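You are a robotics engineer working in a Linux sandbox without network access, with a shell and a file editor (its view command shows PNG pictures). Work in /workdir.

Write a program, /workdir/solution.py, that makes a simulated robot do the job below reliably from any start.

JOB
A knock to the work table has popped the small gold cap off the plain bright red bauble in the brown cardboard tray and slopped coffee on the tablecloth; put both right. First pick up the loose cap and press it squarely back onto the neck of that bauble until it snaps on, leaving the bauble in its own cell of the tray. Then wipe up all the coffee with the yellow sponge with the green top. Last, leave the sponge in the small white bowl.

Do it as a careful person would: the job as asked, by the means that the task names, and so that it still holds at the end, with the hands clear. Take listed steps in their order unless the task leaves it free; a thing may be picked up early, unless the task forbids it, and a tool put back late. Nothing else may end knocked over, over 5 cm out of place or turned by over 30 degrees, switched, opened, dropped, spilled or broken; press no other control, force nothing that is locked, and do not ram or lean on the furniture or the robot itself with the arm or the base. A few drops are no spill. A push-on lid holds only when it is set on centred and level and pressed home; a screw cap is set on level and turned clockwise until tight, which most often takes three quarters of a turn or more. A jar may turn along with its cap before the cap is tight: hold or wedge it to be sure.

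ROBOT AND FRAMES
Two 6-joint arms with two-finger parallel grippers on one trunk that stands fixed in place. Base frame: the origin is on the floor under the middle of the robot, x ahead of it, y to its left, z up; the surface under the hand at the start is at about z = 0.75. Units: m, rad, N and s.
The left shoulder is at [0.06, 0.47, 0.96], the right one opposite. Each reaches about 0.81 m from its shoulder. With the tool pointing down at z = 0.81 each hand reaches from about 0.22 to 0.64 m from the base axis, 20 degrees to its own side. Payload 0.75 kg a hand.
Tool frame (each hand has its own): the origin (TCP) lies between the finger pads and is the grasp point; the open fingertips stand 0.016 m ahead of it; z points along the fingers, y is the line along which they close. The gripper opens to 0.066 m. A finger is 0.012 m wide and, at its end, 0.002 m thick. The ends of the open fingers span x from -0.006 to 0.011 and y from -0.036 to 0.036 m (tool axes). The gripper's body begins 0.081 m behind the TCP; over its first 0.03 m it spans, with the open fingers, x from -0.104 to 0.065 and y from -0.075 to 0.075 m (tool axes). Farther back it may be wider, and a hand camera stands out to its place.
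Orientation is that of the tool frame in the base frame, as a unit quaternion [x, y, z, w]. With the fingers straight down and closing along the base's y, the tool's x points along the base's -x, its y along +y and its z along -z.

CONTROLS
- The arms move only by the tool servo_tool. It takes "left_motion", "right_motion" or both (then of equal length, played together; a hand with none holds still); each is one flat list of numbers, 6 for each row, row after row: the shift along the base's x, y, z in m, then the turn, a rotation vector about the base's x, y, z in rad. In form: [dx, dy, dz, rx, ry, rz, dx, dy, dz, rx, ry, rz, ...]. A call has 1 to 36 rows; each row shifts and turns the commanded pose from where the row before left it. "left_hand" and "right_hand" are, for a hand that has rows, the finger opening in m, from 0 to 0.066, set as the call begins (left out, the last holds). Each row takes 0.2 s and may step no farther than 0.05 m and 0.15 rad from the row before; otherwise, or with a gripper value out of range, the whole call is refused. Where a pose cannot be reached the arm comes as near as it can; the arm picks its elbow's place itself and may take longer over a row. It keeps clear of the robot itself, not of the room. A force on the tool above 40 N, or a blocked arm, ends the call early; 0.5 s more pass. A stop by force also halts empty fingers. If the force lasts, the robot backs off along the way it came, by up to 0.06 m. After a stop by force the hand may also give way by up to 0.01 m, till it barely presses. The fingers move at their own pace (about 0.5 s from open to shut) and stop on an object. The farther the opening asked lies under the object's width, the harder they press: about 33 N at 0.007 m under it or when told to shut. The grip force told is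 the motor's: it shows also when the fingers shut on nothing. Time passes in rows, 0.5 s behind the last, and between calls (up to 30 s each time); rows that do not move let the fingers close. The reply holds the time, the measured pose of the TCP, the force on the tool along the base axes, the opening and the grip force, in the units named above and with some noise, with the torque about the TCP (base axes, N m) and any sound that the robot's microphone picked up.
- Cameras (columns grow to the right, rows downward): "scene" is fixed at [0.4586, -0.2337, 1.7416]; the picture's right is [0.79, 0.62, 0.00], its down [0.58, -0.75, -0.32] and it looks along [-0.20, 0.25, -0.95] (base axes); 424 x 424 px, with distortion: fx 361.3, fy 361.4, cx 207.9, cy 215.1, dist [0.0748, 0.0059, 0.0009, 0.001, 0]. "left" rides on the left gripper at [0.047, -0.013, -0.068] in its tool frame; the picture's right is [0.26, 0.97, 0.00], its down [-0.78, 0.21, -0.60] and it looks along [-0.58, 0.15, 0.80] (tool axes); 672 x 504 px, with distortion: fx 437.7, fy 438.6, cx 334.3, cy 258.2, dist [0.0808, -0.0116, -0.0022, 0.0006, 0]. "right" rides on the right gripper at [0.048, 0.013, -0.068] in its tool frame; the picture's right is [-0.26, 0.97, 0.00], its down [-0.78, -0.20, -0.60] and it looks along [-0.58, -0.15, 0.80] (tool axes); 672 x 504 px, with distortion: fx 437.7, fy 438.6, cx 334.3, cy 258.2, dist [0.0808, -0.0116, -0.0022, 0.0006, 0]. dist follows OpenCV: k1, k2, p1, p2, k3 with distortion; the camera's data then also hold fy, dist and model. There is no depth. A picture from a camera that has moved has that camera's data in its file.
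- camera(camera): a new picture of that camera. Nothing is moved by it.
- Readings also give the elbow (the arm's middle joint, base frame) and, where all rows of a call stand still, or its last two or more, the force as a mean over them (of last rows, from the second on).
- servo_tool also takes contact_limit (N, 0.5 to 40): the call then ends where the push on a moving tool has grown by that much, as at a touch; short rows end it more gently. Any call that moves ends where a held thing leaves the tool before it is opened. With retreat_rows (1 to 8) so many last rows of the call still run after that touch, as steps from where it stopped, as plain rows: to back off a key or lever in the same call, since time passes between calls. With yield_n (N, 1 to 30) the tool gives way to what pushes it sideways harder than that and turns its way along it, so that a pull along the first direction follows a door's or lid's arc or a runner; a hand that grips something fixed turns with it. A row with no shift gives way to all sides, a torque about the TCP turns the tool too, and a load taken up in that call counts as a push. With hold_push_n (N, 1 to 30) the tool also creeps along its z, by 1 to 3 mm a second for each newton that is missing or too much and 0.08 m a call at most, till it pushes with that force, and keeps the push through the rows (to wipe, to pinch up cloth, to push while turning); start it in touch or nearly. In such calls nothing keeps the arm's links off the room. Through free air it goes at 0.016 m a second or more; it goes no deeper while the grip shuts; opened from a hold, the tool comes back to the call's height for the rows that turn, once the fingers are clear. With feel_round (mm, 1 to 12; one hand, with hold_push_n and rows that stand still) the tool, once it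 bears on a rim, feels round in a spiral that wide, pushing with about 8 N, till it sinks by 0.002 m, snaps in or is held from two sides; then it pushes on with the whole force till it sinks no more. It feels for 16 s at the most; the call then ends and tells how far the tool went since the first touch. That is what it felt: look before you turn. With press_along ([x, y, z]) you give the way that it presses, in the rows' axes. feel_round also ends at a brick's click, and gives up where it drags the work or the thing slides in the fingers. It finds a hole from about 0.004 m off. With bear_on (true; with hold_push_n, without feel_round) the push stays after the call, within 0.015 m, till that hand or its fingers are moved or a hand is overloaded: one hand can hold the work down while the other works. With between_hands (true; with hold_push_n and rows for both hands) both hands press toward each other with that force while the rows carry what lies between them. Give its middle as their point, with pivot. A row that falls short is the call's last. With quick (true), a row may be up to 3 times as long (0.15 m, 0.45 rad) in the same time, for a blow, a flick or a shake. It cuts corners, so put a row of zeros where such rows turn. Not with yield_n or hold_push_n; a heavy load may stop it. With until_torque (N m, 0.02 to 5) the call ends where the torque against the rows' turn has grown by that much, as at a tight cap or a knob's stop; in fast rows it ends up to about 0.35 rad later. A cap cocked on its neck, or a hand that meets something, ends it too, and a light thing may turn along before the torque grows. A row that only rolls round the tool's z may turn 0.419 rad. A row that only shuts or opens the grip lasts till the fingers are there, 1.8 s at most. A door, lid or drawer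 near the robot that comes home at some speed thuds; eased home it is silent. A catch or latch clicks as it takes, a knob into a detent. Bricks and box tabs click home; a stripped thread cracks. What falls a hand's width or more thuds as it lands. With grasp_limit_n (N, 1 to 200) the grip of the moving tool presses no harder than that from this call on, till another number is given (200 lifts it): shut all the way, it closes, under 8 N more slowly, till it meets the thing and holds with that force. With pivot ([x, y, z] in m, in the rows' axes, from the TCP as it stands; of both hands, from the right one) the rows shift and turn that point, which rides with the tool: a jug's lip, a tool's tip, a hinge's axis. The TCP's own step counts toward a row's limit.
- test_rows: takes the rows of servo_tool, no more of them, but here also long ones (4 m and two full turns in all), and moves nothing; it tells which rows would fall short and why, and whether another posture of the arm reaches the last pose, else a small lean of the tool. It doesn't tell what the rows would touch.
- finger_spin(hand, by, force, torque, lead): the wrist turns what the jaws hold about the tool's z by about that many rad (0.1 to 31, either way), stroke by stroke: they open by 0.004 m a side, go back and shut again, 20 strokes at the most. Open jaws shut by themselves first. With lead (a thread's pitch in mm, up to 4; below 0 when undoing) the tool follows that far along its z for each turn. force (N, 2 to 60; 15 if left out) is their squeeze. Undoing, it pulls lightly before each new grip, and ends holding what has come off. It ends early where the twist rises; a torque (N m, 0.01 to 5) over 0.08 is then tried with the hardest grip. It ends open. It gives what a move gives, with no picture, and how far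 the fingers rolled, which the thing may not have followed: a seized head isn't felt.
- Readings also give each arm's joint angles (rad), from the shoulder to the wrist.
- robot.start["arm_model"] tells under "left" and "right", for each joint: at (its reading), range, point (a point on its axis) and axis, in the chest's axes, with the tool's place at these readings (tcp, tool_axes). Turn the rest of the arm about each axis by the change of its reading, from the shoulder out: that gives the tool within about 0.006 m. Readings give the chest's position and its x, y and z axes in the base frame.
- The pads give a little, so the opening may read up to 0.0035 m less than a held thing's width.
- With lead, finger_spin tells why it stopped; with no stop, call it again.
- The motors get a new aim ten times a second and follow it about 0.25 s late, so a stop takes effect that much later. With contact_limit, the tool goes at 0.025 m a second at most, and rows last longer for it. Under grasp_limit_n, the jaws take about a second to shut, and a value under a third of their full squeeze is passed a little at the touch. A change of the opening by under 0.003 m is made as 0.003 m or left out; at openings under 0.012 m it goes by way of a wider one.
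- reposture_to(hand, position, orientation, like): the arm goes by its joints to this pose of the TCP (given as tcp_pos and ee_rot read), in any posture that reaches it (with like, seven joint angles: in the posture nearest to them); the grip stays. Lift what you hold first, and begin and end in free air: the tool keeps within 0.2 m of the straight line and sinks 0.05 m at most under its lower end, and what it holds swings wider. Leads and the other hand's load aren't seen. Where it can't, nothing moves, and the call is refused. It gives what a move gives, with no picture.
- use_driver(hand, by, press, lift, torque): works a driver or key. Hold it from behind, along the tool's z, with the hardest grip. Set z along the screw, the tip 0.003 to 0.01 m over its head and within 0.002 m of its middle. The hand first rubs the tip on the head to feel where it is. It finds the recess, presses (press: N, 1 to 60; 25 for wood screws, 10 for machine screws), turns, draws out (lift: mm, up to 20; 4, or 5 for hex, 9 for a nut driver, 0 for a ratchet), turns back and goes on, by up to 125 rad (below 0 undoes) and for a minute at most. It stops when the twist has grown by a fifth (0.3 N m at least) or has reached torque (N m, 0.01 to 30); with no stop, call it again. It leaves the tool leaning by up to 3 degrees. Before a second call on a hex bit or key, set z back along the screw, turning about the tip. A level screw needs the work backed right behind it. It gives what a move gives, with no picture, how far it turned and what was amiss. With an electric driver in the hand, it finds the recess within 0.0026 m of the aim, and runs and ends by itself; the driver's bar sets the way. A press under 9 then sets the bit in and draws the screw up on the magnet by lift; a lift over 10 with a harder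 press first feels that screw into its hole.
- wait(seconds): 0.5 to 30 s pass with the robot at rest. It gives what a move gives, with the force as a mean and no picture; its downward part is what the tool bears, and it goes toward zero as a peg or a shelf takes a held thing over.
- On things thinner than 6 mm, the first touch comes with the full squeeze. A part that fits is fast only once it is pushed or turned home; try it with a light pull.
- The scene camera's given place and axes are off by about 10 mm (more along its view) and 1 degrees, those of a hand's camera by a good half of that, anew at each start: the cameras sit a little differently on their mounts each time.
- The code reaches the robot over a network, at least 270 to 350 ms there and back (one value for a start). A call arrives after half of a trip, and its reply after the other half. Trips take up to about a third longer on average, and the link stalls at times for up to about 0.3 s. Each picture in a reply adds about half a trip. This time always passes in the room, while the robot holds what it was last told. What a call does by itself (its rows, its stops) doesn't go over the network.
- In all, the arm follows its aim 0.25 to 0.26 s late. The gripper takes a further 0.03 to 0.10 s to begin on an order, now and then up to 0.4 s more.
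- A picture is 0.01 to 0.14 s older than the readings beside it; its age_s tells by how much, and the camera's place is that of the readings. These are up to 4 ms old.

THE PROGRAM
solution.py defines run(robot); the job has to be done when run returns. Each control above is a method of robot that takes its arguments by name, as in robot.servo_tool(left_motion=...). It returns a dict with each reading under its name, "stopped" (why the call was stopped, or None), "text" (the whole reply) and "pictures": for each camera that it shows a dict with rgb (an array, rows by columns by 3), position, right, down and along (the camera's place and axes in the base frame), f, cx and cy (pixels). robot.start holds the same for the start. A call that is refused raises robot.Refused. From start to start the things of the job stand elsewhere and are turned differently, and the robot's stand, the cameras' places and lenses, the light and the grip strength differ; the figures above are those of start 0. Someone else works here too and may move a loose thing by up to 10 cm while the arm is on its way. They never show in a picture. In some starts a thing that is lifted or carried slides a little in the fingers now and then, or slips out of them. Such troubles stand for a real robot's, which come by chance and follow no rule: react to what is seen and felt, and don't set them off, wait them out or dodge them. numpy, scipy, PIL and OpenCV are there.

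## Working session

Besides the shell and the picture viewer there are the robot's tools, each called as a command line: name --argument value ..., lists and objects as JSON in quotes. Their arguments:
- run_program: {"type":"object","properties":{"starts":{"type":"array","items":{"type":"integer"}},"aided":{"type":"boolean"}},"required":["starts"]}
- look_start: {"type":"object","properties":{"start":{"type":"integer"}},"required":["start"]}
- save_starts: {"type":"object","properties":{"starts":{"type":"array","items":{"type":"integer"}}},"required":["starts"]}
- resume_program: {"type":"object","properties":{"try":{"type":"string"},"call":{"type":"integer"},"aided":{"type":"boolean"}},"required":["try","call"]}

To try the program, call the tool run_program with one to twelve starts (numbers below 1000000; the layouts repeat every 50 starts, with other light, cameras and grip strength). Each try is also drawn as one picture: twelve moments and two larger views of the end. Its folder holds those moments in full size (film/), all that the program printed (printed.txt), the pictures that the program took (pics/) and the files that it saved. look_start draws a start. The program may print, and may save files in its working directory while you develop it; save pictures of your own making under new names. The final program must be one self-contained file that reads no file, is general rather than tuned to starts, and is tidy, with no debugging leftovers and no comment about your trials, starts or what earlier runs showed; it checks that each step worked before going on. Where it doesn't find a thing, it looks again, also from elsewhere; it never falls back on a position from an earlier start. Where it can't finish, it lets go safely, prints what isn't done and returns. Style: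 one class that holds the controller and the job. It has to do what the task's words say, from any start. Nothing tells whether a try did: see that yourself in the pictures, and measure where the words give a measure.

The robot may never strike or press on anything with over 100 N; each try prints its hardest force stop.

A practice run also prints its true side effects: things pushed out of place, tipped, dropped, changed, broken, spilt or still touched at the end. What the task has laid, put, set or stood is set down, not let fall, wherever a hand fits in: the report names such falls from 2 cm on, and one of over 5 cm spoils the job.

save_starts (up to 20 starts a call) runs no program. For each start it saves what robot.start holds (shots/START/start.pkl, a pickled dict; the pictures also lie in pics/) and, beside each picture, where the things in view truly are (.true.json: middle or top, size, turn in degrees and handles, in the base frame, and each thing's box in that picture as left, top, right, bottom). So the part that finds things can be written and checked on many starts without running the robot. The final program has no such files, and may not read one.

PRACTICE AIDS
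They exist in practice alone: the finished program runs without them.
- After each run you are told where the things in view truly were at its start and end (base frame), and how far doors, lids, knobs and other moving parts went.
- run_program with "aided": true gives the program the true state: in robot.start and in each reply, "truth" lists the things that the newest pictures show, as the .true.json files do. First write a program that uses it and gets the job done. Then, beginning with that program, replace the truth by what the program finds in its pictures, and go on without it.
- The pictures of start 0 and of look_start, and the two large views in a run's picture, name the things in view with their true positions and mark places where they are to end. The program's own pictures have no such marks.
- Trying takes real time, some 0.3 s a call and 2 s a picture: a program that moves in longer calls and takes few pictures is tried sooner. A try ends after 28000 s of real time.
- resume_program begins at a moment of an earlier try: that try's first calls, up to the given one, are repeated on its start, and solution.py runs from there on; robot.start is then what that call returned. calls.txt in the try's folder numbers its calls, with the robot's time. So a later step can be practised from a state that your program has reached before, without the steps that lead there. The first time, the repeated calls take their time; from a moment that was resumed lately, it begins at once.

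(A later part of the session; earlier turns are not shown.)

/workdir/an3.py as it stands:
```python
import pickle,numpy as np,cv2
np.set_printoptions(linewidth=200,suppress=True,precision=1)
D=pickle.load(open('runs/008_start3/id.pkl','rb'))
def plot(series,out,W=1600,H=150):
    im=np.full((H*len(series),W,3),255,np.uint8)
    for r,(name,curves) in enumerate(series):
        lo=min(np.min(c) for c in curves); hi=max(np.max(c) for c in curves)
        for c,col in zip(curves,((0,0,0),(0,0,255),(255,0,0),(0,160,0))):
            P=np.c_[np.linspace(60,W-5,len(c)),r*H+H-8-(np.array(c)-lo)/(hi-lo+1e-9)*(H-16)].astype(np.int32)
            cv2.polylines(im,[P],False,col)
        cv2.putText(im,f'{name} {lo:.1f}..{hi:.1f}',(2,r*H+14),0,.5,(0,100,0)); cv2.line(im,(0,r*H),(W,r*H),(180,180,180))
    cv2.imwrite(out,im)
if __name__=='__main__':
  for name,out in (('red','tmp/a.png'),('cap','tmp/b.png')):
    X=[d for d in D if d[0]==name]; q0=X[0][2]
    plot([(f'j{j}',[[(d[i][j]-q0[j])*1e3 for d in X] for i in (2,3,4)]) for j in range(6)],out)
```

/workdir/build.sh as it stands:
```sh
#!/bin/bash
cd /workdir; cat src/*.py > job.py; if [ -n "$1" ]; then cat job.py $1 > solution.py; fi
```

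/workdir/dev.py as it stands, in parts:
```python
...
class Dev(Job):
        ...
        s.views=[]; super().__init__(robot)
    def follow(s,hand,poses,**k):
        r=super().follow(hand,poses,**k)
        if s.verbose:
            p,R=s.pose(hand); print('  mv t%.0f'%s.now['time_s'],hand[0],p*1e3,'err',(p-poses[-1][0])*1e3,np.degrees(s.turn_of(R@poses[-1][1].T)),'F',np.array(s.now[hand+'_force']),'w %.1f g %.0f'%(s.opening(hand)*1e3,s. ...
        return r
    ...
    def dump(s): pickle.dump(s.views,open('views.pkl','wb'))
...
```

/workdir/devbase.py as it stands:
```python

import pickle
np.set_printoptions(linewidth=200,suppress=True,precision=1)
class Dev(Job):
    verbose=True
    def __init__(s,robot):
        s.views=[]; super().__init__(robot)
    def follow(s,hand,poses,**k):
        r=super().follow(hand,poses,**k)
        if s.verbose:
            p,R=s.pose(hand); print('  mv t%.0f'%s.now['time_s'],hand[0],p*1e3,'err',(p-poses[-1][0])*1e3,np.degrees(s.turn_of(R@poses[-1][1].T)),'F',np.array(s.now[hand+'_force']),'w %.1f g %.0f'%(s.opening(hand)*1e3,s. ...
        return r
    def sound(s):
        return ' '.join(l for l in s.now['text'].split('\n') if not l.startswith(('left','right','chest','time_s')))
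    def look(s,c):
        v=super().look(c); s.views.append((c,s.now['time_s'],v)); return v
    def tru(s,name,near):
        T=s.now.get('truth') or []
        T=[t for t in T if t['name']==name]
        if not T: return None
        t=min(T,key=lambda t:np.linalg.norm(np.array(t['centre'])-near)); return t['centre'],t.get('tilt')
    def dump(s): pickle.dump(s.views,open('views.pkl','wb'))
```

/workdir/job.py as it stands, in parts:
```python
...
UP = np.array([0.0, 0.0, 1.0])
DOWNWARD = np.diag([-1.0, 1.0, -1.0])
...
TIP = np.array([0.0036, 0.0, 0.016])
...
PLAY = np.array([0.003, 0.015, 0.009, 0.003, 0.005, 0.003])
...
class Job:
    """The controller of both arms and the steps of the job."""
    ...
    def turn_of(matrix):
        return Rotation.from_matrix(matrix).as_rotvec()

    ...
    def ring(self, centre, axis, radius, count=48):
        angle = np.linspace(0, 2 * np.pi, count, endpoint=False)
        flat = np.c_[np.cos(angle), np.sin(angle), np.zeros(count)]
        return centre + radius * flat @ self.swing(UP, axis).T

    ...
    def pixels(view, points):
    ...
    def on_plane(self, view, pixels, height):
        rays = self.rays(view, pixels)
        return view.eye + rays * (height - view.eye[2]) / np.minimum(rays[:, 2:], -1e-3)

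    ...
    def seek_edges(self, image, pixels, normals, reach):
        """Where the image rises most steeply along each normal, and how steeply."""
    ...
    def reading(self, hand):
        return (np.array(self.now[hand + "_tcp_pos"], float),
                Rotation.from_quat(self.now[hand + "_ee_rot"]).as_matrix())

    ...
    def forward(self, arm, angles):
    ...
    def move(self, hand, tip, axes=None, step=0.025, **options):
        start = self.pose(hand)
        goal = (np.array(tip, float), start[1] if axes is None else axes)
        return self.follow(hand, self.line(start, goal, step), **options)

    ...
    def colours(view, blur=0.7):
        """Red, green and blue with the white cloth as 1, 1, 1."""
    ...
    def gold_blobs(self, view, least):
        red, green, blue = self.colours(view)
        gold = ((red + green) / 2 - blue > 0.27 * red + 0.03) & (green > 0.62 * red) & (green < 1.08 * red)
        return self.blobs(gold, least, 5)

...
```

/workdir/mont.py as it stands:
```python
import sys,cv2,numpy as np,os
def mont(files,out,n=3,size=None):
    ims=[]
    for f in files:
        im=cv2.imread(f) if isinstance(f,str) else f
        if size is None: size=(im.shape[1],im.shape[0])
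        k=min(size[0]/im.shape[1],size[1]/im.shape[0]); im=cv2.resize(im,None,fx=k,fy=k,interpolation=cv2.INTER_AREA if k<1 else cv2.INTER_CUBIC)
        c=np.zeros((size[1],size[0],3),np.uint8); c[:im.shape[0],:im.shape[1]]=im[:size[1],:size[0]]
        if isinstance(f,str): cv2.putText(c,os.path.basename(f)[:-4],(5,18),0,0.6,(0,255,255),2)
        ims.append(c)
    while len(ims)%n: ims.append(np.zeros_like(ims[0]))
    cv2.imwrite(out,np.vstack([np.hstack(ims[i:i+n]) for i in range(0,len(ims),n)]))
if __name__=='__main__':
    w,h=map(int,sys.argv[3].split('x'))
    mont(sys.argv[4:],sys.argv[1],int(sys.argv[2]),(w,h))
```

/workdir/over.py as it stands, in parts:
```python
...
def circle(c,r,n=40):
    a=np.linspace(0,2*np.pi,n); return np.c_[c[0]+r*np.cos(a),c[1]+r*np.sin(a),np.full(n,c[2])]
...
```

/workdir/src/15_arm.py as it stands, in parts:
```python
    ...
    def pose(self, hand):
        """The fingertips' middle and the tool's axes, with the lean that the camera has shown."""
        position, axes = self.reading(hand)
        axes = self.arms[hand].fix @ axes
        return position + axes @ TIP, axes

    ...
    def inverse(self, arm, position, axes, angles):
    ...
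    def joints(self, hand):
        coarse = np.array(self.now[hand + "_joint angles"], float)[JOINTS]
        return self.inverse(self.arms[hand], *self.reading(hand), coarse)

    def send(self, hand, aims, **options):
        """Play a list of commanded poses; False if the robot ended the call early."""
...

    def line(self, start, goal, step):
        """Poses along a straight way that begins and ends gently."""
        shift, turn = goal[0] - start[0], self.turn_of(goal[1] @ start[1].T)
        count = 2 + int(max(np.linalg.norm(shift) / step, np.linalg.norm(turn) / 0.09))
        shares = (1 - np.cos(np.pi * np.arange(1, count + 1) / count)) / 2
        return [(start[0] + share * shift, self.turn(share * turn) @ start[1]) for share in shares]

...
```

run_program --starts '[3]' --aided true

```text
start 3: the program ran to its end; ended at 232 s after 107 calls; force stops 0; side effects: sponge was laid on the spill, not wiped over it; picture: runs/010_start3/film.png
truly, at the start (base frame, m): plain bauble middle [0.374, 0.278, 0.786], turned -90.0 degrees; sponge middle [0.33, -0.394, 0.766]; weighing bowl middle [0.463, -0.268, 0.774], turned -166.0 degrees; bauble cap middle [0.374, 0.062, 0.823], turned -90.0 degrees; bauble cap middle [0.374, 0.134, 0.823], turned -90.0 degrees; bauble cap middle [0.374, 0.206, 0.823], turned -90.0 degrees; plain bauble middle [0.374, 0.062, 0.786], turned -90.0 degrees; plain bauble middle [0.374, 0.134, 0.786], turned -90.0 degrees; bauble cap middle [0.446, 0.134, 0.823], turned -90.0 degrees; bauble cap middle [0.29, 0.02, 0.759], turned -90.0 degrees; plain bauble middle [0.374, 0.206, 0.786], turned -90.0 degrees; bauble cap middle [0.446, 0.206, 0.823], turned -90.0 degrees; plain bauble middle [0.446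, 0.134, 0.786], turned -90.0 degrees; bauble tray middle [0.41, 0.17, 0.764], turned -90.0 degrees; plain bauble middle [0.446, 0.206, 0.786], turned -90.0 degrees; bauble cap middle [0.446, 0.278, 0.823], turned -90.0 degrees
truly, at the end (base frame, m): plain bauble middle [0.374, 0.278, 0.786], turned -90.0 degrees; sponge middle [0.33, -0.394, 0.766]; weighing bowl middle [0.463, -0.268, 0.774], turned -166.0 degrees; bauble cap middle [0.446, 0.278, 0.823], turned -90.0 degrees; bauble cap middle [0.374, 0.206, 0.823], turned -90.0 degrees; bauble cap middle [0.446, 0.206, 0.823], turned -90.0 degrees; plain bauble middle [0.446, 0.278, 0.786], turned -90.0 degrees; plain bauble middle [0.374, 0.206, 0.786], turned -90.0 degrees; plain bauble middle [0.446, 0.206, 0.786], turned -90.0 degrees; bauble cap middle [0.374, 0.134, 0.823], turned -90.0 degrees; bauble tray middle [0.41, 0.17, 0.764], turned -90.0 degrees; bauble cap middle [0.446, 0.134, 0.823], turned -90.0 degrees; plain bauble middle [0.374, 0.134, 0.786], turned -90.0 degrees; plain bauble middle [0.446, 0.134, 0.786], turned -90.0 degrees; clear acrylic blank middle [0.545, 0.235, 0.751], turned -90.0 degrees; bauble cap middle [0.374, 0.062, 0.823], turned -90.0 degrees
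```

```bash
cd /workdir; cat > an4.py <<'E'
from an3 import *
X=pickle.load(open('runs/010_start3/id.pkl','rb'))
Q=np.array([d[2] for d in X]); P=np.array([d[3] for d in X]); F=np.array([d[4] for d in X])
plot([(f'j{j}',[(Q[:,j]-Q[0,j])*1e3]) for j in range(6)]+[('xyz',((P-P[0])*1e3).T),('F',F.T)],'tmp/a.png',1200,110)
E
python3 an4.py
```

```text
(no output)
```

View /workdir/tmp/a.png

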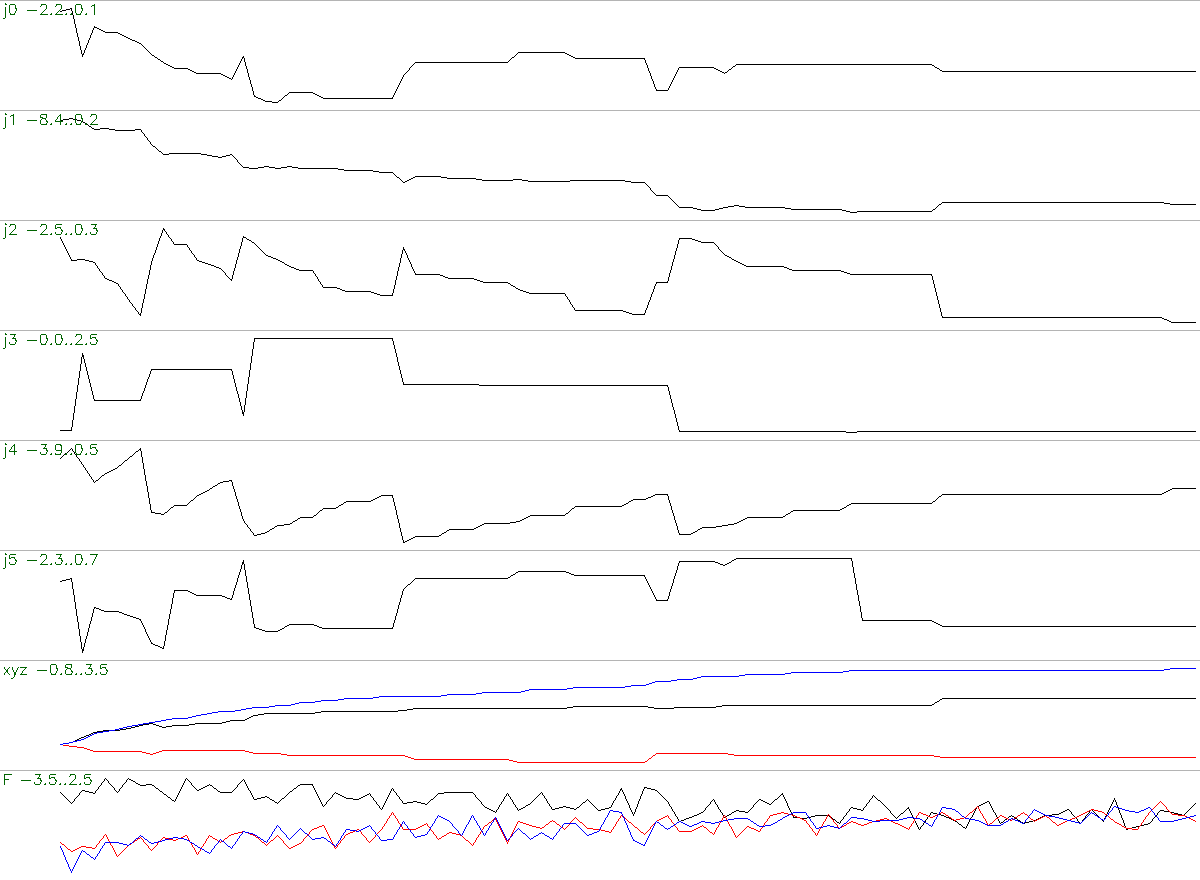

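```bash
cd /workdir; head -c 1500 runs/010_start3/calls.txt; cat devbase.py > dev.py; cat >> dev.py <<'E'
def run(robot):
    J=Dev(robot); h='left'; arm=J.arms[h]; J.verbose=False; data=[]
    red=np.array(robot.start['truth'][0]['centre'])-[0,0,.002]
    P=red+[0,0,.09]
    J.move(h,P,DOWNWARD)
    ref=[]
    def relax(tag):
        for k in range(6): J.now.update(robot.wait(seconds=30))
        p,R=J.reading(h)
        if not ref: ref.extend([p,R])
        print(tag,(p-ref[0])*1e3,J.turn_of(R@ref[1].T)*1e3,J.now['left_force'],'vs aim',(p-arm.aim[0])*1e3)
    def rows(r): J.now.update(robot.servo_tool(left_motion=[float(x) for x in np.ravel(r)]))
    relax('0')
    rows([[.0004,0,0,0,0,0]]*20); relax('20x.4 one call')
    rows([[-.008,0,0,0,0,0]]); relax('back')
    for k in range(20): rows([[.0004,0,0,0,0,0]])
    relax('20 calls')
    rows([[-.008,0,0,0,0,0]]); relax('back')
    for k in range(3):
        for i in range(5):
            rows([[0,0,.002,0,0,0]]); rows([[0,0,-.002,0,0,0]])
        relax('10 small')
    for k in range(3):
        rows([[0,0,.02,0,0,0]]*3); rows([[0,0,-.02,0,0,0]]*3); relax('big')
    for k in range(4):
        rows([[0,0,1e-5,0,0,0]]); relax('tiny')
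E
./build.sh dev.py
```

```text
1 4.3 s servo_tool
2 8.5 s servo_tool
3 10.6 s servo_tool
4 12.4 s servo_tool
5 14.2 s servo_tool
6 16.1 s servo_tool
7 17.9 s servo_tool
8 19.2 s wait
9 20.6 s wait
10 21.9 s wait
11 23.2 s wait
12 24.6 s wait
13 25.9 s wait
14 27.2 s wait
15 28.5 s wait
16 30.2 s wait
17 31.5 s wait
18 32.9 s wait
19 34.2 s wait
20 35.5 s wait
21 36.8 s wait
22 38.1 s wait
23 39.5 s wait
24 40.7 s wait
25 42.1 s wait
26 43.4 s wait
27 44.7 s wait
28 46.0 s wait
29 47.3 s wait
30 48.6 s wait
31 50.0 s wait
32 51.4 s wait
33 52.4 s servo_tool
34 53.4 s servo_tool
35 54.5 s servo_tool
36 55.5 s servo_tool
37 56.5 s servo_tool
38 57.6 s servo_tool
39 58.6 s servo_tool
40 59.7 s servo_tool
41 60.7 s servo_tool
42 61.8 s servo_tool
43 62.9 s servo_tool
44 63.9 s servo_tool
45 64.9 s servo_tool
46 65.9 s servo_tool
47 66.9 s servo_tool
48 67.9 s servo_tool
49 68.9 s servo_tool
50 69.9 s servo_tool
51 71.0 s servo_tool
52 72.0 s servo_tool
53 73.1 s servo_tool
54 74.1 s servo_tool
55 75.1 s servo_tool
56 76.2 s servo_tool
57 77.2 s servo_tool
58 80.1 s servo_tool
59 83.0 s servo_tool
60 85.8 s servo_tool
61 88.7 s servo_tool
62 91.6 s servo_tool
63 94.4 s servo_tool
64 97.2 s servo_tool
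65 100.0 s servo_tool
66 102.9 s servo_tool
67 105.8 s servo_tool
68 108.6 s servo_tool
69 111.4 s servo_tool
70 114.2 s servo_tool
71 117.1 s servo_tool
72 120.0 s servo_tool
73 122.8 s servo_tool
74 125.6 s servo_tool
75 128.4 s servo_tool
76 131.3 s servo_tool
77 134.1 s servo_tool
78 136.9 s servo_tool
79 139.7 
```

run_program --starts '[3]' --aided true

```text
start 3: the program ran to its end; ended at 2850 s after 154 calls; force stops 0; side effects: sponge was laid on the spill, not wiped over it; picture: runs/011_start3/film.png
truly, at the start (base frame, m): plain bauble middle [0.374, 0.278, 0.786], turned -90.0 degrees; sponge middle [0.33, -0.394, 0.766]; weighing bowl middle [0.463, -0.268, 0.774], turned -166.0 degrees; bauble cap middle [0.374, 0.062, 0.823], turned -90.0 degrees; bauble cap middle [0.374, 0.134, 0.823], turned -90.0 degrees; bauble cap middle [0.374, 0.206, 0.823], turned -90.0 degrees; plain bauble middle [0.374, 0.062, 0.786], turned -90.0 degrees; plain bauble middle [0.374, 0.134, 0.786], turned -90.0 degrees; bauble cap middle [0.446, 0.134, 0.823], turned -90.0 degrees; bauble cap middle [0.29, 0.02, 0.759], turned -90.0 degrees; plain bauble middle [0.374, 0.206, 0.786], turned -90.0 degrees; bauble cap middle [0.446, 0.206, 0.823], turned -90.0 degrees; plain bauble middle [0.446, 0.134, 0.786], turned -90.0 degrees; bauble tray middle [0.41, 0.17, 0.764], turned -90.0 degrees; plain bauble middle [0.446, 0.206, 0.786], turned -90.0 degrees; bauble cap middle [0.446, 0.278, 0.823], turned -90.0 degrees
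truly, at the end (base frame, m): plain bauble middle [0.374, 0.278, 0.786], turned -90.0 degrees; sponge middle [0.33, -0.394, 0.766]; weighing bowl middle [0.463, -0.268, 0.774], turned -166.0 degrees; bauble cap middle [0.446, 0.278, 0.823], turned -90.0 degrees; bauble cap middle [0.374, 0.206, 0.823], turned -90.0 degrees; bauble cap middle [0.446, 0.206, 0.823], turned -90.0 degrees; plain bauble middle [0.446, 0.278, 0.786], turned -90.0 degrees; plain bauble middle [0.374, 0.206, 0.786], turned -90.0 degrees; plain bauble middle [0.446, 0.206, 0.786], turned -90.0 degrees; bauble cap middle [0.374, 0.134, 0.823], turned -90.0 degrees; bauble cap middle [0.446, 0.134, 0.823], turned -90.0 degrees; bauble tray middle [0.41, 0.17, 0.764], turned -90.0 degrees; plain bauble middle [0.374, 0.134, 0.786], turned -90.0 degrees; plain bauble middle [0.446, 0.134, 0.786], turned -90.0 degrees; clear acrylic blank middle [0.545, 0.235, 0.751], turned -90.0 degrees; bauble cap middle [0.374, 0.062, 0.823], turned -90.0 degrees
0 [0. 0. 0.] [0. 0. 0.] [0.4, 0.4, 0.1] vs aim [-3.5  2.   2.4]
20x.4 one call [8.5 0.1 0.2] [0. 4. 2.] [-1.0, 0.0, -0.1] vs aim [5.  2.1 2.6]
back [ 0.3  0.3 -0.2] [0. 4. 2.] [0.3, -0.2, -0.8] vs aim [-3.2  2.3  2.2]
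20 calls [9.7 0.7 0.3] [0. 4. 2.] [-0.9, -0.9, 0.6] vs aim [6.2 2.7 2.7]
back [1.  0.3 0.5] [-0.  6. -0.] [0.6, 0.0, -0.2] vs aim [-2.5  2.3  2.9]
10 small [ 1.1 -0.1  0.2] [0. 4. 2.] [0.1, -0.6, -0.2] vs aim [-2.4  1.9  2.6]
10 small [ 0.7 -0.2  0.2] [2. 4. 2.] [-0.4, -0.2, -0.3] vs aim [-2.8  1.8  2.6]
10 small [0.9 1.1 0.3] [0. 2. 2.] [0.0, 0.2, 0.1] vs aim [-2.6  3.1  2.7]
big [0.7 1.1 0.8] [0. 4. 2.] [-0.2, 0.4, -0.1] vs aim [-2.8  3.1  3.2]
big [ 0.9  1.6 -0.2] [0. 4. 2.] [-0.3, -0.2, 0.5] vs aim [-2.6  3.6  2.2]
big [ 0.5  0.4 -1.4] [0. 4. 2.] [0.7, 0.4, -0.2] vs aim [-3.   2.4  1. ]
tiny [ 0.5  0.4 -1.4] [0. 4. 2.] [0.4, 0.3, -0.2] vs aim [-3.   2.4  1. ]
tiny [ 0.5  0.4 -1.4] [0. 4. 2.] [0.0, 0.1, 0.1] vs aim [-3.   2.4  1. ]
tiny [ 0.5  0.4 -1.4] [0. 4. 2.] [0.9, -0.2, -0.7] vs aim [-3.   2.4  1. ]
tiny [ 0.5  0.4 -1.4] [0. 4. 2.] [-0.3, -0.2, 0.2] vs aim [-3.   2.4  1. ]
```

```bash
cd /workdir
python3 - <<'E'
import pickle,cv2,numpy as np
from mont import mont
ims=[]
for s in (3,0,1):
    V=pickle.load(open(f'runs/009_start{s}/views.pkl','rb'))
    for i in (3,4,6,10):
        v=V[i][2]
        from job import Job
        J=Job.__new__(Job)
        b=J.gold_blobs(v,200)
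        tip=J.pixels(v,v.tcp+v.tool@np.array([.0036,0,.012]))
        c=min((x.mean(0) for x in b),key=lambda c:np.linalg.norm(c-tip)) if i<5 else tip
        x,y=c.astype(int); im=cv2.resize(v.rgb[y-60:y+60,x-60:x+60,::-1],(400,400),interpolation=cv2.INTER_CUBIC); ims.append(im)
mont(ims,'tmp/a.png',4,(400,400))
E
```

```text
(no output)
```

View /workdir/tmp/a.png

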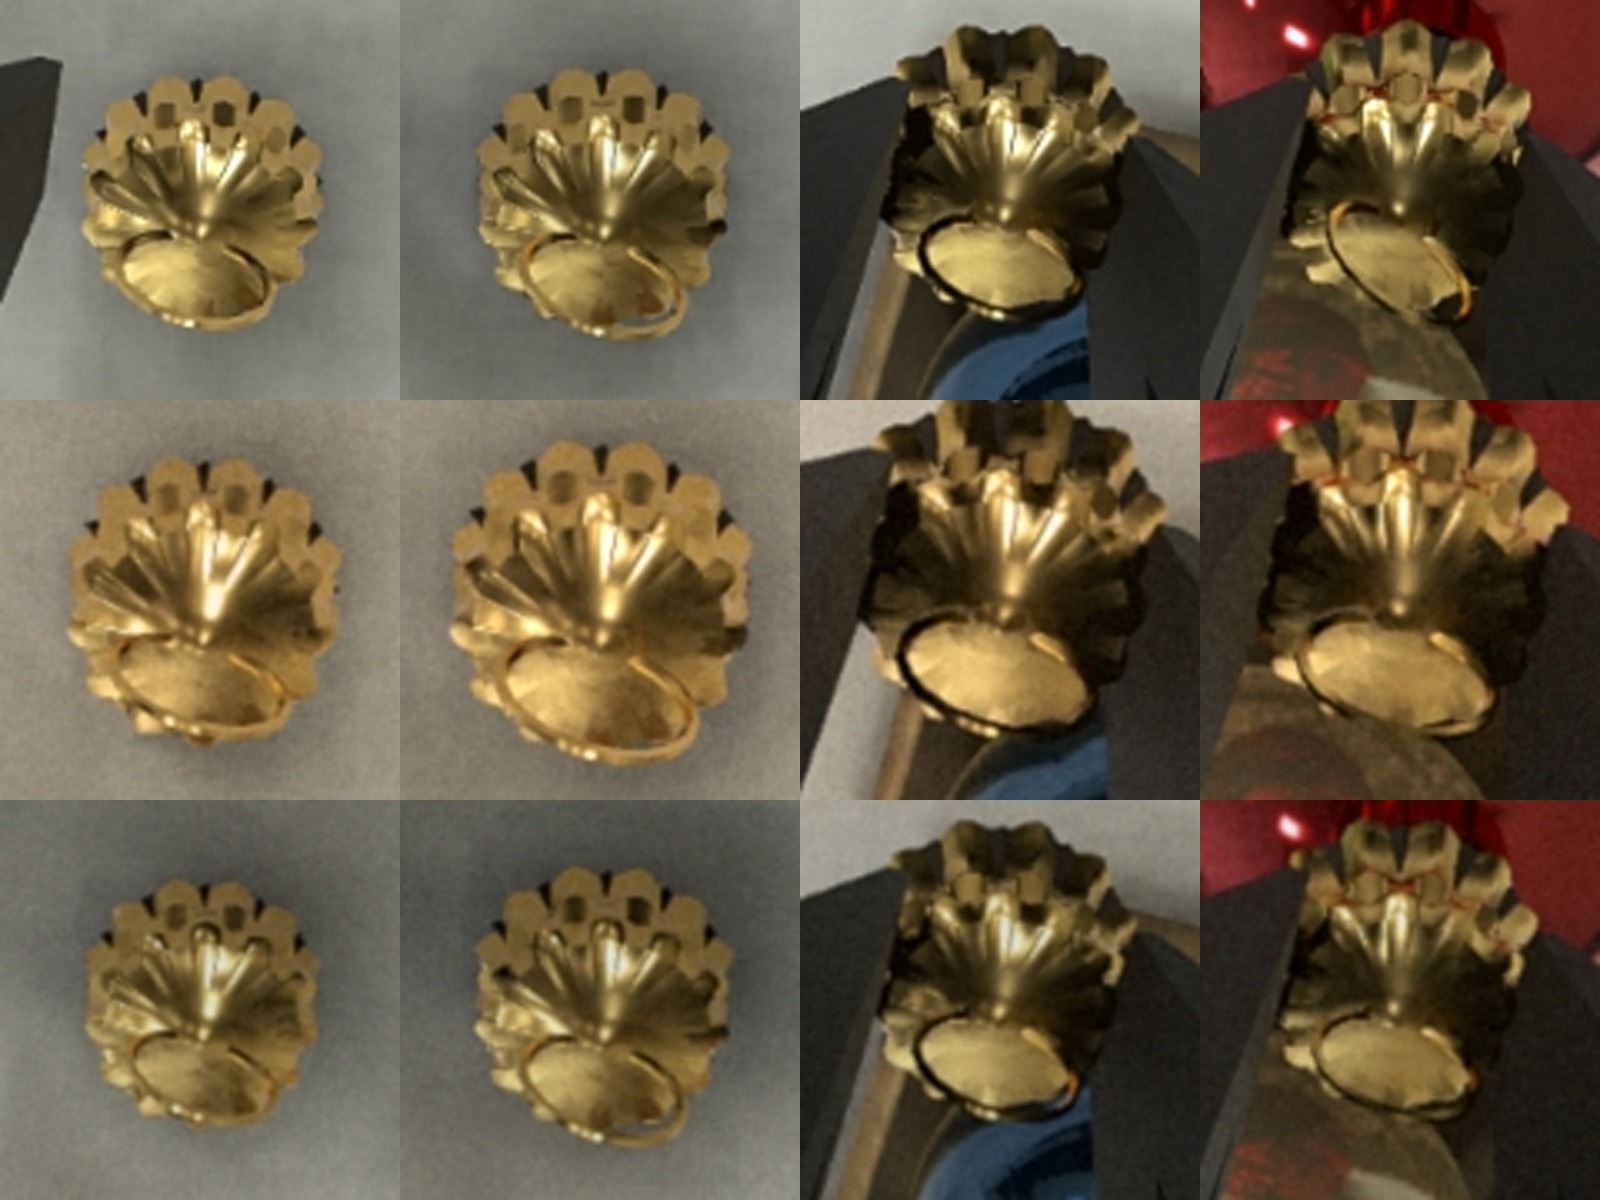

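```bash
cd /workdir; python3 - <<'E'
import re
s=open('src/15_arm.py').read()
a=s.index('    def follow('); b=s.index('    def line(')
s=s[:a]+'''    def steer(self, hand, path, learn=True, rest=True, **options):
        """Lead the joints along a path, each command ahead of its joint by that joint's friction."""
        arm = self.arms[hand]
        first = before = self.joints(hand)
        lead, aims = np.zeros(6), []
        for angles in path:
            lead, before = np.clip(lead + (angles - before) / 0.0007, -1, 1), angles
            aims.append(self.forward(arm, angles + arm.lag[:, 0] + lead * arm.lag[:, 1])[:2])
        if rest:
            aims += [aims[-1]] * 3 + [self.forward(arm, path[-1] + arm.lag[:, 0])[:2]]
        if not self.send(hand, aims, **options):
            return False
        travel = np.abs(path[-1] - first).max()
        arm.doubt += np.diag([0.0002 + 0.03 * travel, 0.0001 + 0.002 * travel]) ** 2
        for joint, miss in enumerate(path[-1] - self.joints(hand)):
            if learn and rest and abs(lead[joint]) > 0.9 and abs(miss) < 0.04:
                sense, doubt = np.array([1.0, lead[joint]]), arm.doubt[joint]
                gain = doubt @ sense / (sense @ doubt @ sense + (0.0018 + 0.01 * travel) ** 2)
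                arm.lag[joint] += gain * miss
                doubt -= np.outer(gain, sense @ doubt)
        arm.lag[:, 1] = np.clip(arm.lag[:, 1], 0.3 * PLAY, 1.8 * PLAY)
        return True

    def follow(self, hand, poses, **options):
        arm, path = self.arms[hand], [self.joints(hand)]
        for tip, axes in poses:
            path.append(self.inverse(arm, tip - axes @ TIP, arm.fix.T @ axes, path[-1]))
        return self.steer(hand, path[1:], **options)

'''+s[b:]
open('src/15_arm.py','w').write(s)
E
cat devbase.py > dev.py; cat >> dev.py <<'E'
def run(robot):
    J=Dev(robot); h='left'; arm=J.arms[h]; J.verbose=False; data=[]; rng=np.random.default_rng(0)
    red=np.array(robot.start['truth'][0]['centre'])-[0,0,.002]
    J.move('right',[.25,-.5,1.03],DOWNWARD)
    P=red+[0,0,.07]
    for d in (.03,0,.015,0): J.move(h,P+[0,0,d],DOWNWARD)
    q0=J.joints(h)
    for k in range(100):
        j=k%5; q=J.joints(h); d=np.zeros(6); mag=rng.uniform(1.5,6)*1e-3*(2 if j==1 else 1)
        d[j]=mag*(-np.sign(q[j]-q0[j]) if abs(q[j]-q0[j])>.004 else rng.choice([-1,1]))
        p=J.pose(h)[0]; lag=arm.lag.copy(); pp,RR,_=J.forward(arm,q+d)
        J.steer(h,[q+d/2,q+d]); data.append(('n',j,d,J.joints(h)-q,J.reading(h)[0]-pp,lag))
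    # press on the table
    T=np.array([red[0]-.085,red[1]-.03,.75])
    J.move(h,T+[0,0,.12],DOWNWARD,left_hand=0.)
    for z in (.03,.01,.02,.003): J.move(h,T+[0,0,z],DOWNWARD)
    J.move(h,T+[0,0,-.003],DOWNWARD,learn=False)
    q=J.joints(h)
    for k in range(40):
        F=rng.uniform(6,20); Jm=J.forward(arm,q)[2]
        d=-F*Jm[2]/np.array([43,200,260,10,37,10.]); d[1]+=.012
        if k>8: d+=rng.normal(size=6)*[.01,.003,.006,0,.01,0]
        u=q+arm.lag[:,0]+d; a=J.forward(arm,u)[:2]
        ok=J.send(h,[a]*5); data.append(('p',F,u,J.joints(h),np.r_[J.now['left_force'],J.now['left_ft_torque']],J.forward(arm,J.joints(h))[2],J.pose(h)[0],arm.lag.copy()))
        if not ok: print('stopped',k); break
    J.move(h,T+[0,0,.1],DOWNWARD,learn=False)
    pickle.dump(data,open('id.pkl','wb'))
E
./build.sh dev.py
```

```text
(no output)
```

run_program --starts '[3,0]' --aided true

```text
start 3: the program ran to its end; ended at 310 s after 152 calls; force stops 0; side effects: sponge was laid on the spill, not wiped over it; picture: runs/012_start3/film.png
truly, at the start (base frame, m): plain bauble middle [0.374, 0.278, 0.786], turned -90.0 degrees; sponge middle [0.33, -0.394, 0.766]; weighing bowl middle [0.463, -0.268, 0.774], turned -166.0 degrees; bauble cap middle [0.374, 0.062, 0.823], turned -90.0 degrees; bauble cap middle [0.374, 0.134, 0.823], turned -90.0 degrees; bauble cap middle [0.374, 0.206, 0.823], turned -90.0 degrees; plain bauble middle [0.374, 0.062, 0.786], turned -90.0 degrees; plain bauble middle [0.374, 0.134, 0.786], turned -90.0 degrees; bauble cap middle [0.446, 0.134, 0.823], turned -90.0 degrees; bauble cap middle [0.29, 0.02, 0.759], turned -90.0 degrees; plain bauble middle [0.374, 0.206, 0.786], turned -90.0 degrees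; bauble cap middle [0.446, 0.206, 0.823], turned -90.0 degrees; plain bauble middle [0.446, 0.134, 0.786], turned -90.0 degrees; bauble tray middle [0.41, 0.17, 0.764], turned -90.0 degrees; plain bauble middle [0.446, 0.206, 0.786], turned -90.0 degrees; bauble cap middle [0.446, 0.278, 0.823], turned -90.0 degrees
truly, at the end (base frame, m): plain bauble middle [0.374, 0.278, 0.786], turned -90.0 degrees; sponge middle [0.33, -0.394, 0.766]; weighing bowl middle [0.463, -0.268, 0.774], turned -166.0 degrees; bauble cap middle [0.374, 0.206, 0.823], turned -90.0 degrees; plain bauble middle [0.374, 0.206, 0.786], turned -90.0 degrees; bauble cap middle [0.374, 0.134, 0.823], turned -90.0 degrees; plain bauble middle [0.374, 0.134, 0.786], turned -90.0 degrees; bauble cap middle [0.446, 0.278, 0.823], turned -90.0 degrees; bauble cap middle [0.446, 0.206, 0.823], turned -90.0 degrees; bauble tray middle [0.41, 0.17, 0.764], turned -90.0 degrees; plain bauble middle [0.446, 0.278, 0.786], turned -90.0 degrees; plain bauble middle [0.446, 0.206, 0.786], turned -90.0 degrees; bauble cap middle [0.446, 0.134, 0.823], turned -90.0 degrees; bauble cap middle [0.374, 0.062, 0.823], turned -90.0 degrees; plain bauble middle [0.446, 0.134, 0.786], turned -90.0 degrees; plain bauble middle [0.374, 0.062, 0.786], turned -90.0 degrees

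start 0: the program ran to its end; ended at 294 s after 146 calls; force stops 1, the hardest at 48 N; side effects: sponge was laid on the spill, not wiped over it; picture: runs/012_start0/film.png
truly, at the start (base frame, m): plain bauble middle [0.424, 0.328, 0.786], turned -90.0 degrees; sponge middle [0.34, -0.234, 0.766]; weighing bowl middle [0.496, -0.226, 0.774], turned 166.0 degrees; bauble cap middle [0.424, 0.184, 0.823], turned -90.0 degrees; bauble cap middle [0.424, 0.256, 0.823], turned -90.0 degrees; bauble cap middle [0.424, 0.112, 0.823], turned -90.0 degrees; bauble cap middle [0.496, 0.184, 0.823], turned -90.0 degrees; plain bauble middle [0.424, 0.184, 0.786], turned -90.0 degrees; bauble cap middle [0.496, 0.256, 0.823], turned -90.0 degrees; plain bauble middle [0.424, 0.256, 0.786], turned -90.0 degrees; plain bauble middle [0.424, 0.112, 0.786], turned -90.0 degrees; bauble cap middle [0.496, 0.328, 0.823], turned -90.0 degrees; plain bauble middle [0.496, 0.184, 0.786], turned -90.0 degrees; plain bauble middle [0.496, 0.256, 0.786], turned -90.0 degrees; bauble tray middle [0.46, 0.22, 0.764], turned -90.0 degrees; kitchen scale tare button middle [0.589, -0.105, 0.769], slid to -0.0 (shut 0.0, open 0.002)
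truly, at the end (base frame, m): plain bauble middle [0.424, 0.328, 0.786], turned -90.0 degrees; sponge middle [0.34, -0.234, 0.766]; weighing bowl middle [0.496, -0.226, 0.774], turned 166.0 degrees; bauble cap middle [0.424, 0.256, 0.823], turned -90.0 degrees; plain bauble middle [0.424, 0.256, 0.786], turned -90.0 degrees; bauble cap middle [0.424, 0.184, 0.823], turned -90.0 degrees; bauble cap middle [0.496, 0.328, 0.823], turned -90.0 degrees; plain bauble middle [0.424, 0.184, 0.786], turned -90.0 degrees; bauble cap middle [0.496, 0.256, 0.823], turned -90.0 degrees; plain bauble middle [0.496, 0.328, 0.786], turned -90.0 degrees; bauble tray middle [0.46, 0.22, 0.764], turned -90.0 degrees; plain bauble middle [0.496, 0.256, 0.786], turned -90.0 degrees; bauble cap middle [0.496, 0.184, 0.823], turned -90.0 degrees; plain bauble middle [0.496, 0.184, 0.786], turned -90.0 degrees; bauble cap middle [0.424, 0.112, 0.823], turned -90.0 degrees; plain bauble middle [0.424, 0.112, 0.786], turned -90.0 degrees
truly, parts that move: kitchen scale tare button slides from 0 (shut) to 2 (open) mm: -0 at the start, -0 to -0 on the way, -0 at the end
stopped 33
```

```bash
cd /workdir; cat > an5.py <<'E'
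import pickle,glob,sys,numpy as np
np.set_printoptions(linewidth=200,suppress=True,precision=2)
for f in sorted(glob.glob(f'runs/{sys.argv[1]}_*/id.pkl')):
    D=pickle.load(open(f,'rb')); N=[d for d in D if d[0]=='n']; print(f)
    print('lag first',N[0][5].T*1e3,'\nlast',N[-1][5].T*1e3)
    for j in range(5):
        X=[d for d in N[25:] if d[1]==j]
        print(j,'joint err rms',np.sqrt(np.mean([(d[3]-d[2])**2 for d in X],0))*1e3,'pos rms',np.sqrt(np.mean([d[4]**2 for d in X],0))*1e3,'along',np.mean([(d[3]-d[2])[j]*np.sign(d[2][j]) for d in X])*1e3)
    P=[d for d in D if d[0]=='p']
    if not P: continue
    E=np.array([d[2]-d[3] for d in P]); F=np.array([d[4] for d in P]); T=np.array([d[5][:3].T@d[4][:3] for d in P])
    for d in P[:9]: print('F',round(d[1],1),d[4],(d[6]-P[0][6])*1e3)
    for name,y,cols in (('t1-t4',T[:,1]-T[:,4],[1,4]),('t2-t4',T[:,2]-T[:,4],[2,4]),('t0',T[:,0],[0,3]),('Fz',F[:,2],[1,2,4])):
        A=np.c_[E[:,cols],np.ones(len(E))]; k=np.linalg.lstsq(A,y,rcond=None)[0]; print(name,k,np.std(y-A@k))
    print('levers',P[0][5][2],'sd E',E.std(0)*1e3)
E
python3 an5.py 012
```

```text
runs/012_start0/id.pkl
lag first [[  4.13   3.94 -12.77  -8.95   2.97   9.84]
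 [  2.16  17.76   5.13   3.21   2.69   1.78]] 
last [[  3.31   2.55 -11.61  -9.33   0.43   9.84]
 [  2.19  17.09   5.69   3.91   4.87   1.78]]
0 joint err rms [1.9  0.65 1.17 1.84 2.13 3.54] pos rms [0.55 0.53 0.18] along 0.04900382256141487
1 joint err rms [0.88 1.82 1.06 1.33 2.86 1.44] pos rms [0.57 0.35 0.7 ] along -0.3693253350089045
2 joint err rms [0.68 0.68 2.34 1.57 2.95 1.48] pos rms [0.81 0.32 0.6 ] along -1.1077336632427333
3 joint err rms [0.84 0.78 1.31 2.47 1.71 1.89] pos rms [0.4  0.47 0.26] along -0.28877008249064745
4 joint err rms [0.73 0.67 0.87 1.38 2.15 1.59] pos rms [0.23 0.26 0.15] along -1.0119707168025154
F 9.6 [ 0.   -0.1  16.8   0.14  0.28 -0.06] [0. 0. 0.]
F 9.4 [ 0.    0.4  16.5   0.08  0.22 -0.05] [0. 0. 0.]
F 18.4 [-0.8   0.6  26.   -0.22 -0.06  0.04] [ 0.13  0.03 -0.11]
F 9.2 [ 3.3  -1.9  18.8   0.12  0.5   0.05] [ 0.13  0.03 -0.01]
F 7.7 [-0.4   0.   15.   -0.09  0.12  0.03] [ 0.03 -0.07 -0.01]
F 10.0 [ 1.8  -0.3  21.1   0.16  0.57  0.03] [ 0.13  0.03 -0.01]
F 14.2 [ 2.6  -2.7  24.    0.2   0.46 -0.04] [ 0.03  0.03 -0.01]
F 13.8 [ 2.3  -2.6  23.9   0.16  0.45 -0.03] [ 0.06 -0.   -0.01]
F 17.3 [ 3.9  -2.3  26.6   0.13  0.51  0.05] [ 0.06 -0.   -0.01]
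t1-t4 [-90.76 -41.1   -2.  ] 1.6481791712460638
t2-t4 [-229.45  -53.01   -5.37] 1.1806073784993905
t0 [-119.14  -42.86   -0.07] 0.30521193991455975
Fz [292.65 -47.79 137.38   4.67] 4.978444097821259
levers [-0.   -0.33 -0.16  0.    0.   -0.  ] sd E [7.05 7.63 6.28 4.6  8.16 5.84]
runs/012_start3/id.pkl
lag first [[  7.35  10.86 -13.38 -13.42  -3.34  17.71]
 [  3.01  18.11   4.45   3.14   3.86   3.84]] 
last [[ 13.19  10.73 -13.15 -14.54  -2.15  17.71]
 [  1.89  16.22   3.11   4.05   5.85   3.84]]
0 joint err rms [1.5  0.86 1.18 1.75 1.37 2.76] pos rms [0.33 0.29 0.18] along 0.11393511482411882
1 joint err rms [0.89 2.35 1.1  2.2  1.73 2.25] pos rms [0.45 0.42 0.77] along 1.1669371567521365
2 joint err rms [0.76 0.56 1.68 1.97 2.37 2.01] pos rms [0.71 0.42 0.45] along 0.21206564172802386
3 joint err rms [0.84 0.84 1.22 1.77 2.16 2.14] pos rms [0.25 0.21 0.19] along -0.20806441707342815
4 joint err rms [0.9  0.68 1.   1.77 3.78 2.08] pos rms [0.65 0.31 0.13] along -0.09295223755559101
F 17.8 [ 5.3  -5.3  27.8   0.35  0.53 -0.08] [0. 0. 0.]
F 6.9 [-2.5   1.3  15.8  -0.13 -0.09 -0.06] [-0.1 -0.1  0. ]
F 10.8 [-3.1   2.1  18.2  -0.17 -0.1  -0.05] [-0.13  0.    0.01]
F 12.0 [ 0.4  -1.5  20.5   0.23  0.35 -0.07] [-0.13  0.    0.01]
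F 19.5 [-1.8   2.   27.3  -0.22  0.05 -0.01] [ 0.03  0.02 -0.01]
F 13.9 [-3.8   2.5  19.8  -0.29 -0.17 -0.05] [-0.1   0.02 -0.  ]
F 9.6 [-5.9   3.4  14.8  -0.31 -0.27 -0.06] [-0.13 -0.08  0.01]
F 9.4 [ 0.1  -2.9  17.6   0.34  0.42 -0.08] [-0.13 -0.11  0.01]
F 18.4 [-2.4   2.2  23.6  -0.41 -0.11 -0.01] [ 0.    0.02 -0.  ]
t1-t4 [-208.68  148.59    4.66] 0.534629075684961
t2-t4 [-247.11   71.16   -6.85] 1.1162416504269668
t0 [-126.47  -64.81    0.47] 0.23995008295473583
Fz [ 653.89    4.86 -463.1   -14.65] 1.7319054740790123
levers [-0.   -0.32 -0.16  0.   -0.   -0.  ] sd E [7.83 6.55 6.03 5.7  6.69 6.85]
```

```bash
cd /workdir
cat > t3.py <<'E'
import pickle,cv2,numpy as np
from job import *
from mont import mont
J=Job.__new__(Job); np.set_printoptions(linewidth=200,suppress=True,precision=2)
ims=[]
def hull(v,c,Rb,Rt,h):
    P=np.vstack([J.ring(c,UP,Rb,72),J.ring(c+[0,0,h],UP,Rt,72)])
    return cv2.convexHull(J.pixels(v,P).astype(np.float32))[:,0]
for s in (3,0,1):
    V=pickle.load(open(f'runs/009_start{s}/views.pkl','rb'))
    for i in (0,1,2,4):
        v=V[i][2]; b=J.gold_blobs(v,200); g=np.array([{3:.29,0:.34,1:.24}[s],{3:.02,0:.07,1:.02}[s],.755])
        b=min(b,key=lambda b:np.linalg.norm(b.mean(0)-J.pixels(v,g)))
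        c=J.on_plane(v,b.mean(0),.755)[0]-[0,0,.005]
        r,gr,bl=J.colours(v,.5)
        pale=np.log(bl+.05)
        x=np.r_[c[:2],.0083,.008,.007]
        for reach in (4,3,3):
            H=hull(v,np.r_[x[:2],.75],*x[2:]); cc=H.mean(0)
            ang=np.linspace(0,2*np.pi,180,endpoint=False); d=np.c_[np.cos(ang),np.sin(ang)]
            def rad(H): 
                e=H-cc; return np.interp(ang,np.arctan2(e[:,1],e[:,0]),np.linalg.norm(e,axis=1),period=2*np.pi)
            sp,st=J.seek_edges(pale,cc+d*rad(H)[:,None],d,reach); rr=np.linalg.norm(sp-cc,axis=1)
            keep=np.abs(ang-np.pi/2+.15)>.65
            def res(x):
                H=hull(v,np.r_[x[:2],.75],*x[2:]); H=np.vstack([np.linspace(a,b,8) for a,b in zip(H,np.roll(H,1,0))]); return np.r_[(rad(H)-rr)[keep],(x[4]-.007)*2000]
            x=least_squares(res,x,x_scale=1e-3,diff_step=1e-4,loss='soft_l1').x
        print(s,i,x*1e3,np.std(res(x)))
        k=400/120; o=cc.astype(int)-60; im=cv2.resize(v.rgb[o[1]:o[1]+120,o[0]:o[0]+120,::-1],(400,400),interpolation=cv2.INTER_CUBIC)
        cv2.polylines(im,[((hull(v,np.r_[x[:2],.75],*x[2:])-o+.5)*k).astype(np.int32)],True,(0,255,0))
        for p in sp[keep]: cv2.circle(im,tuple(((p-o+.5)*k).astype(int)),1,(0,0,255),-1)
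        ims.append(im)
mont(ims,'tmp/a.png',4,(400,400))
E
python3 t3.py
```

```text
3 0 [291.03  22.67   6.15   8.27   6.98] 1.0680675980022856
3 1 [291.91  23.06   8.51   7.59   5.09] 1.6024244748351073
3 2 [292.03  22.83   8.65   7.43   6.35] 1.3535989552582717
3 4 [291.22  22.97   8.08   7.97   5.07] 1.7248083527603177
0 0 [339.06  72.59   1.31   8.31   7.01] 1.1817538111071846
0 1 [340.76  71.08   8.53   7.8    5.42] 1.4465776395343974
0 2 [340.49  71.13   8.06   8.44   2.52] 1.6951243651308023
0 4 [339.98  71.15   8.04   7.98   5.67] 1.8909327968678848
1 0 [233.26  14.18   0.16   8.12   7.  ] 1.356886443618251
1 1 [234.68  14.17   7.67   7.93   4.69] 1.5743557022819572
1 2 [235.07  14.31   7.95   8.09   3.66] 1.653971731135068
1 4 [234.78  14.13   7.8    7.16   6.18] 1.9768714919982957
```

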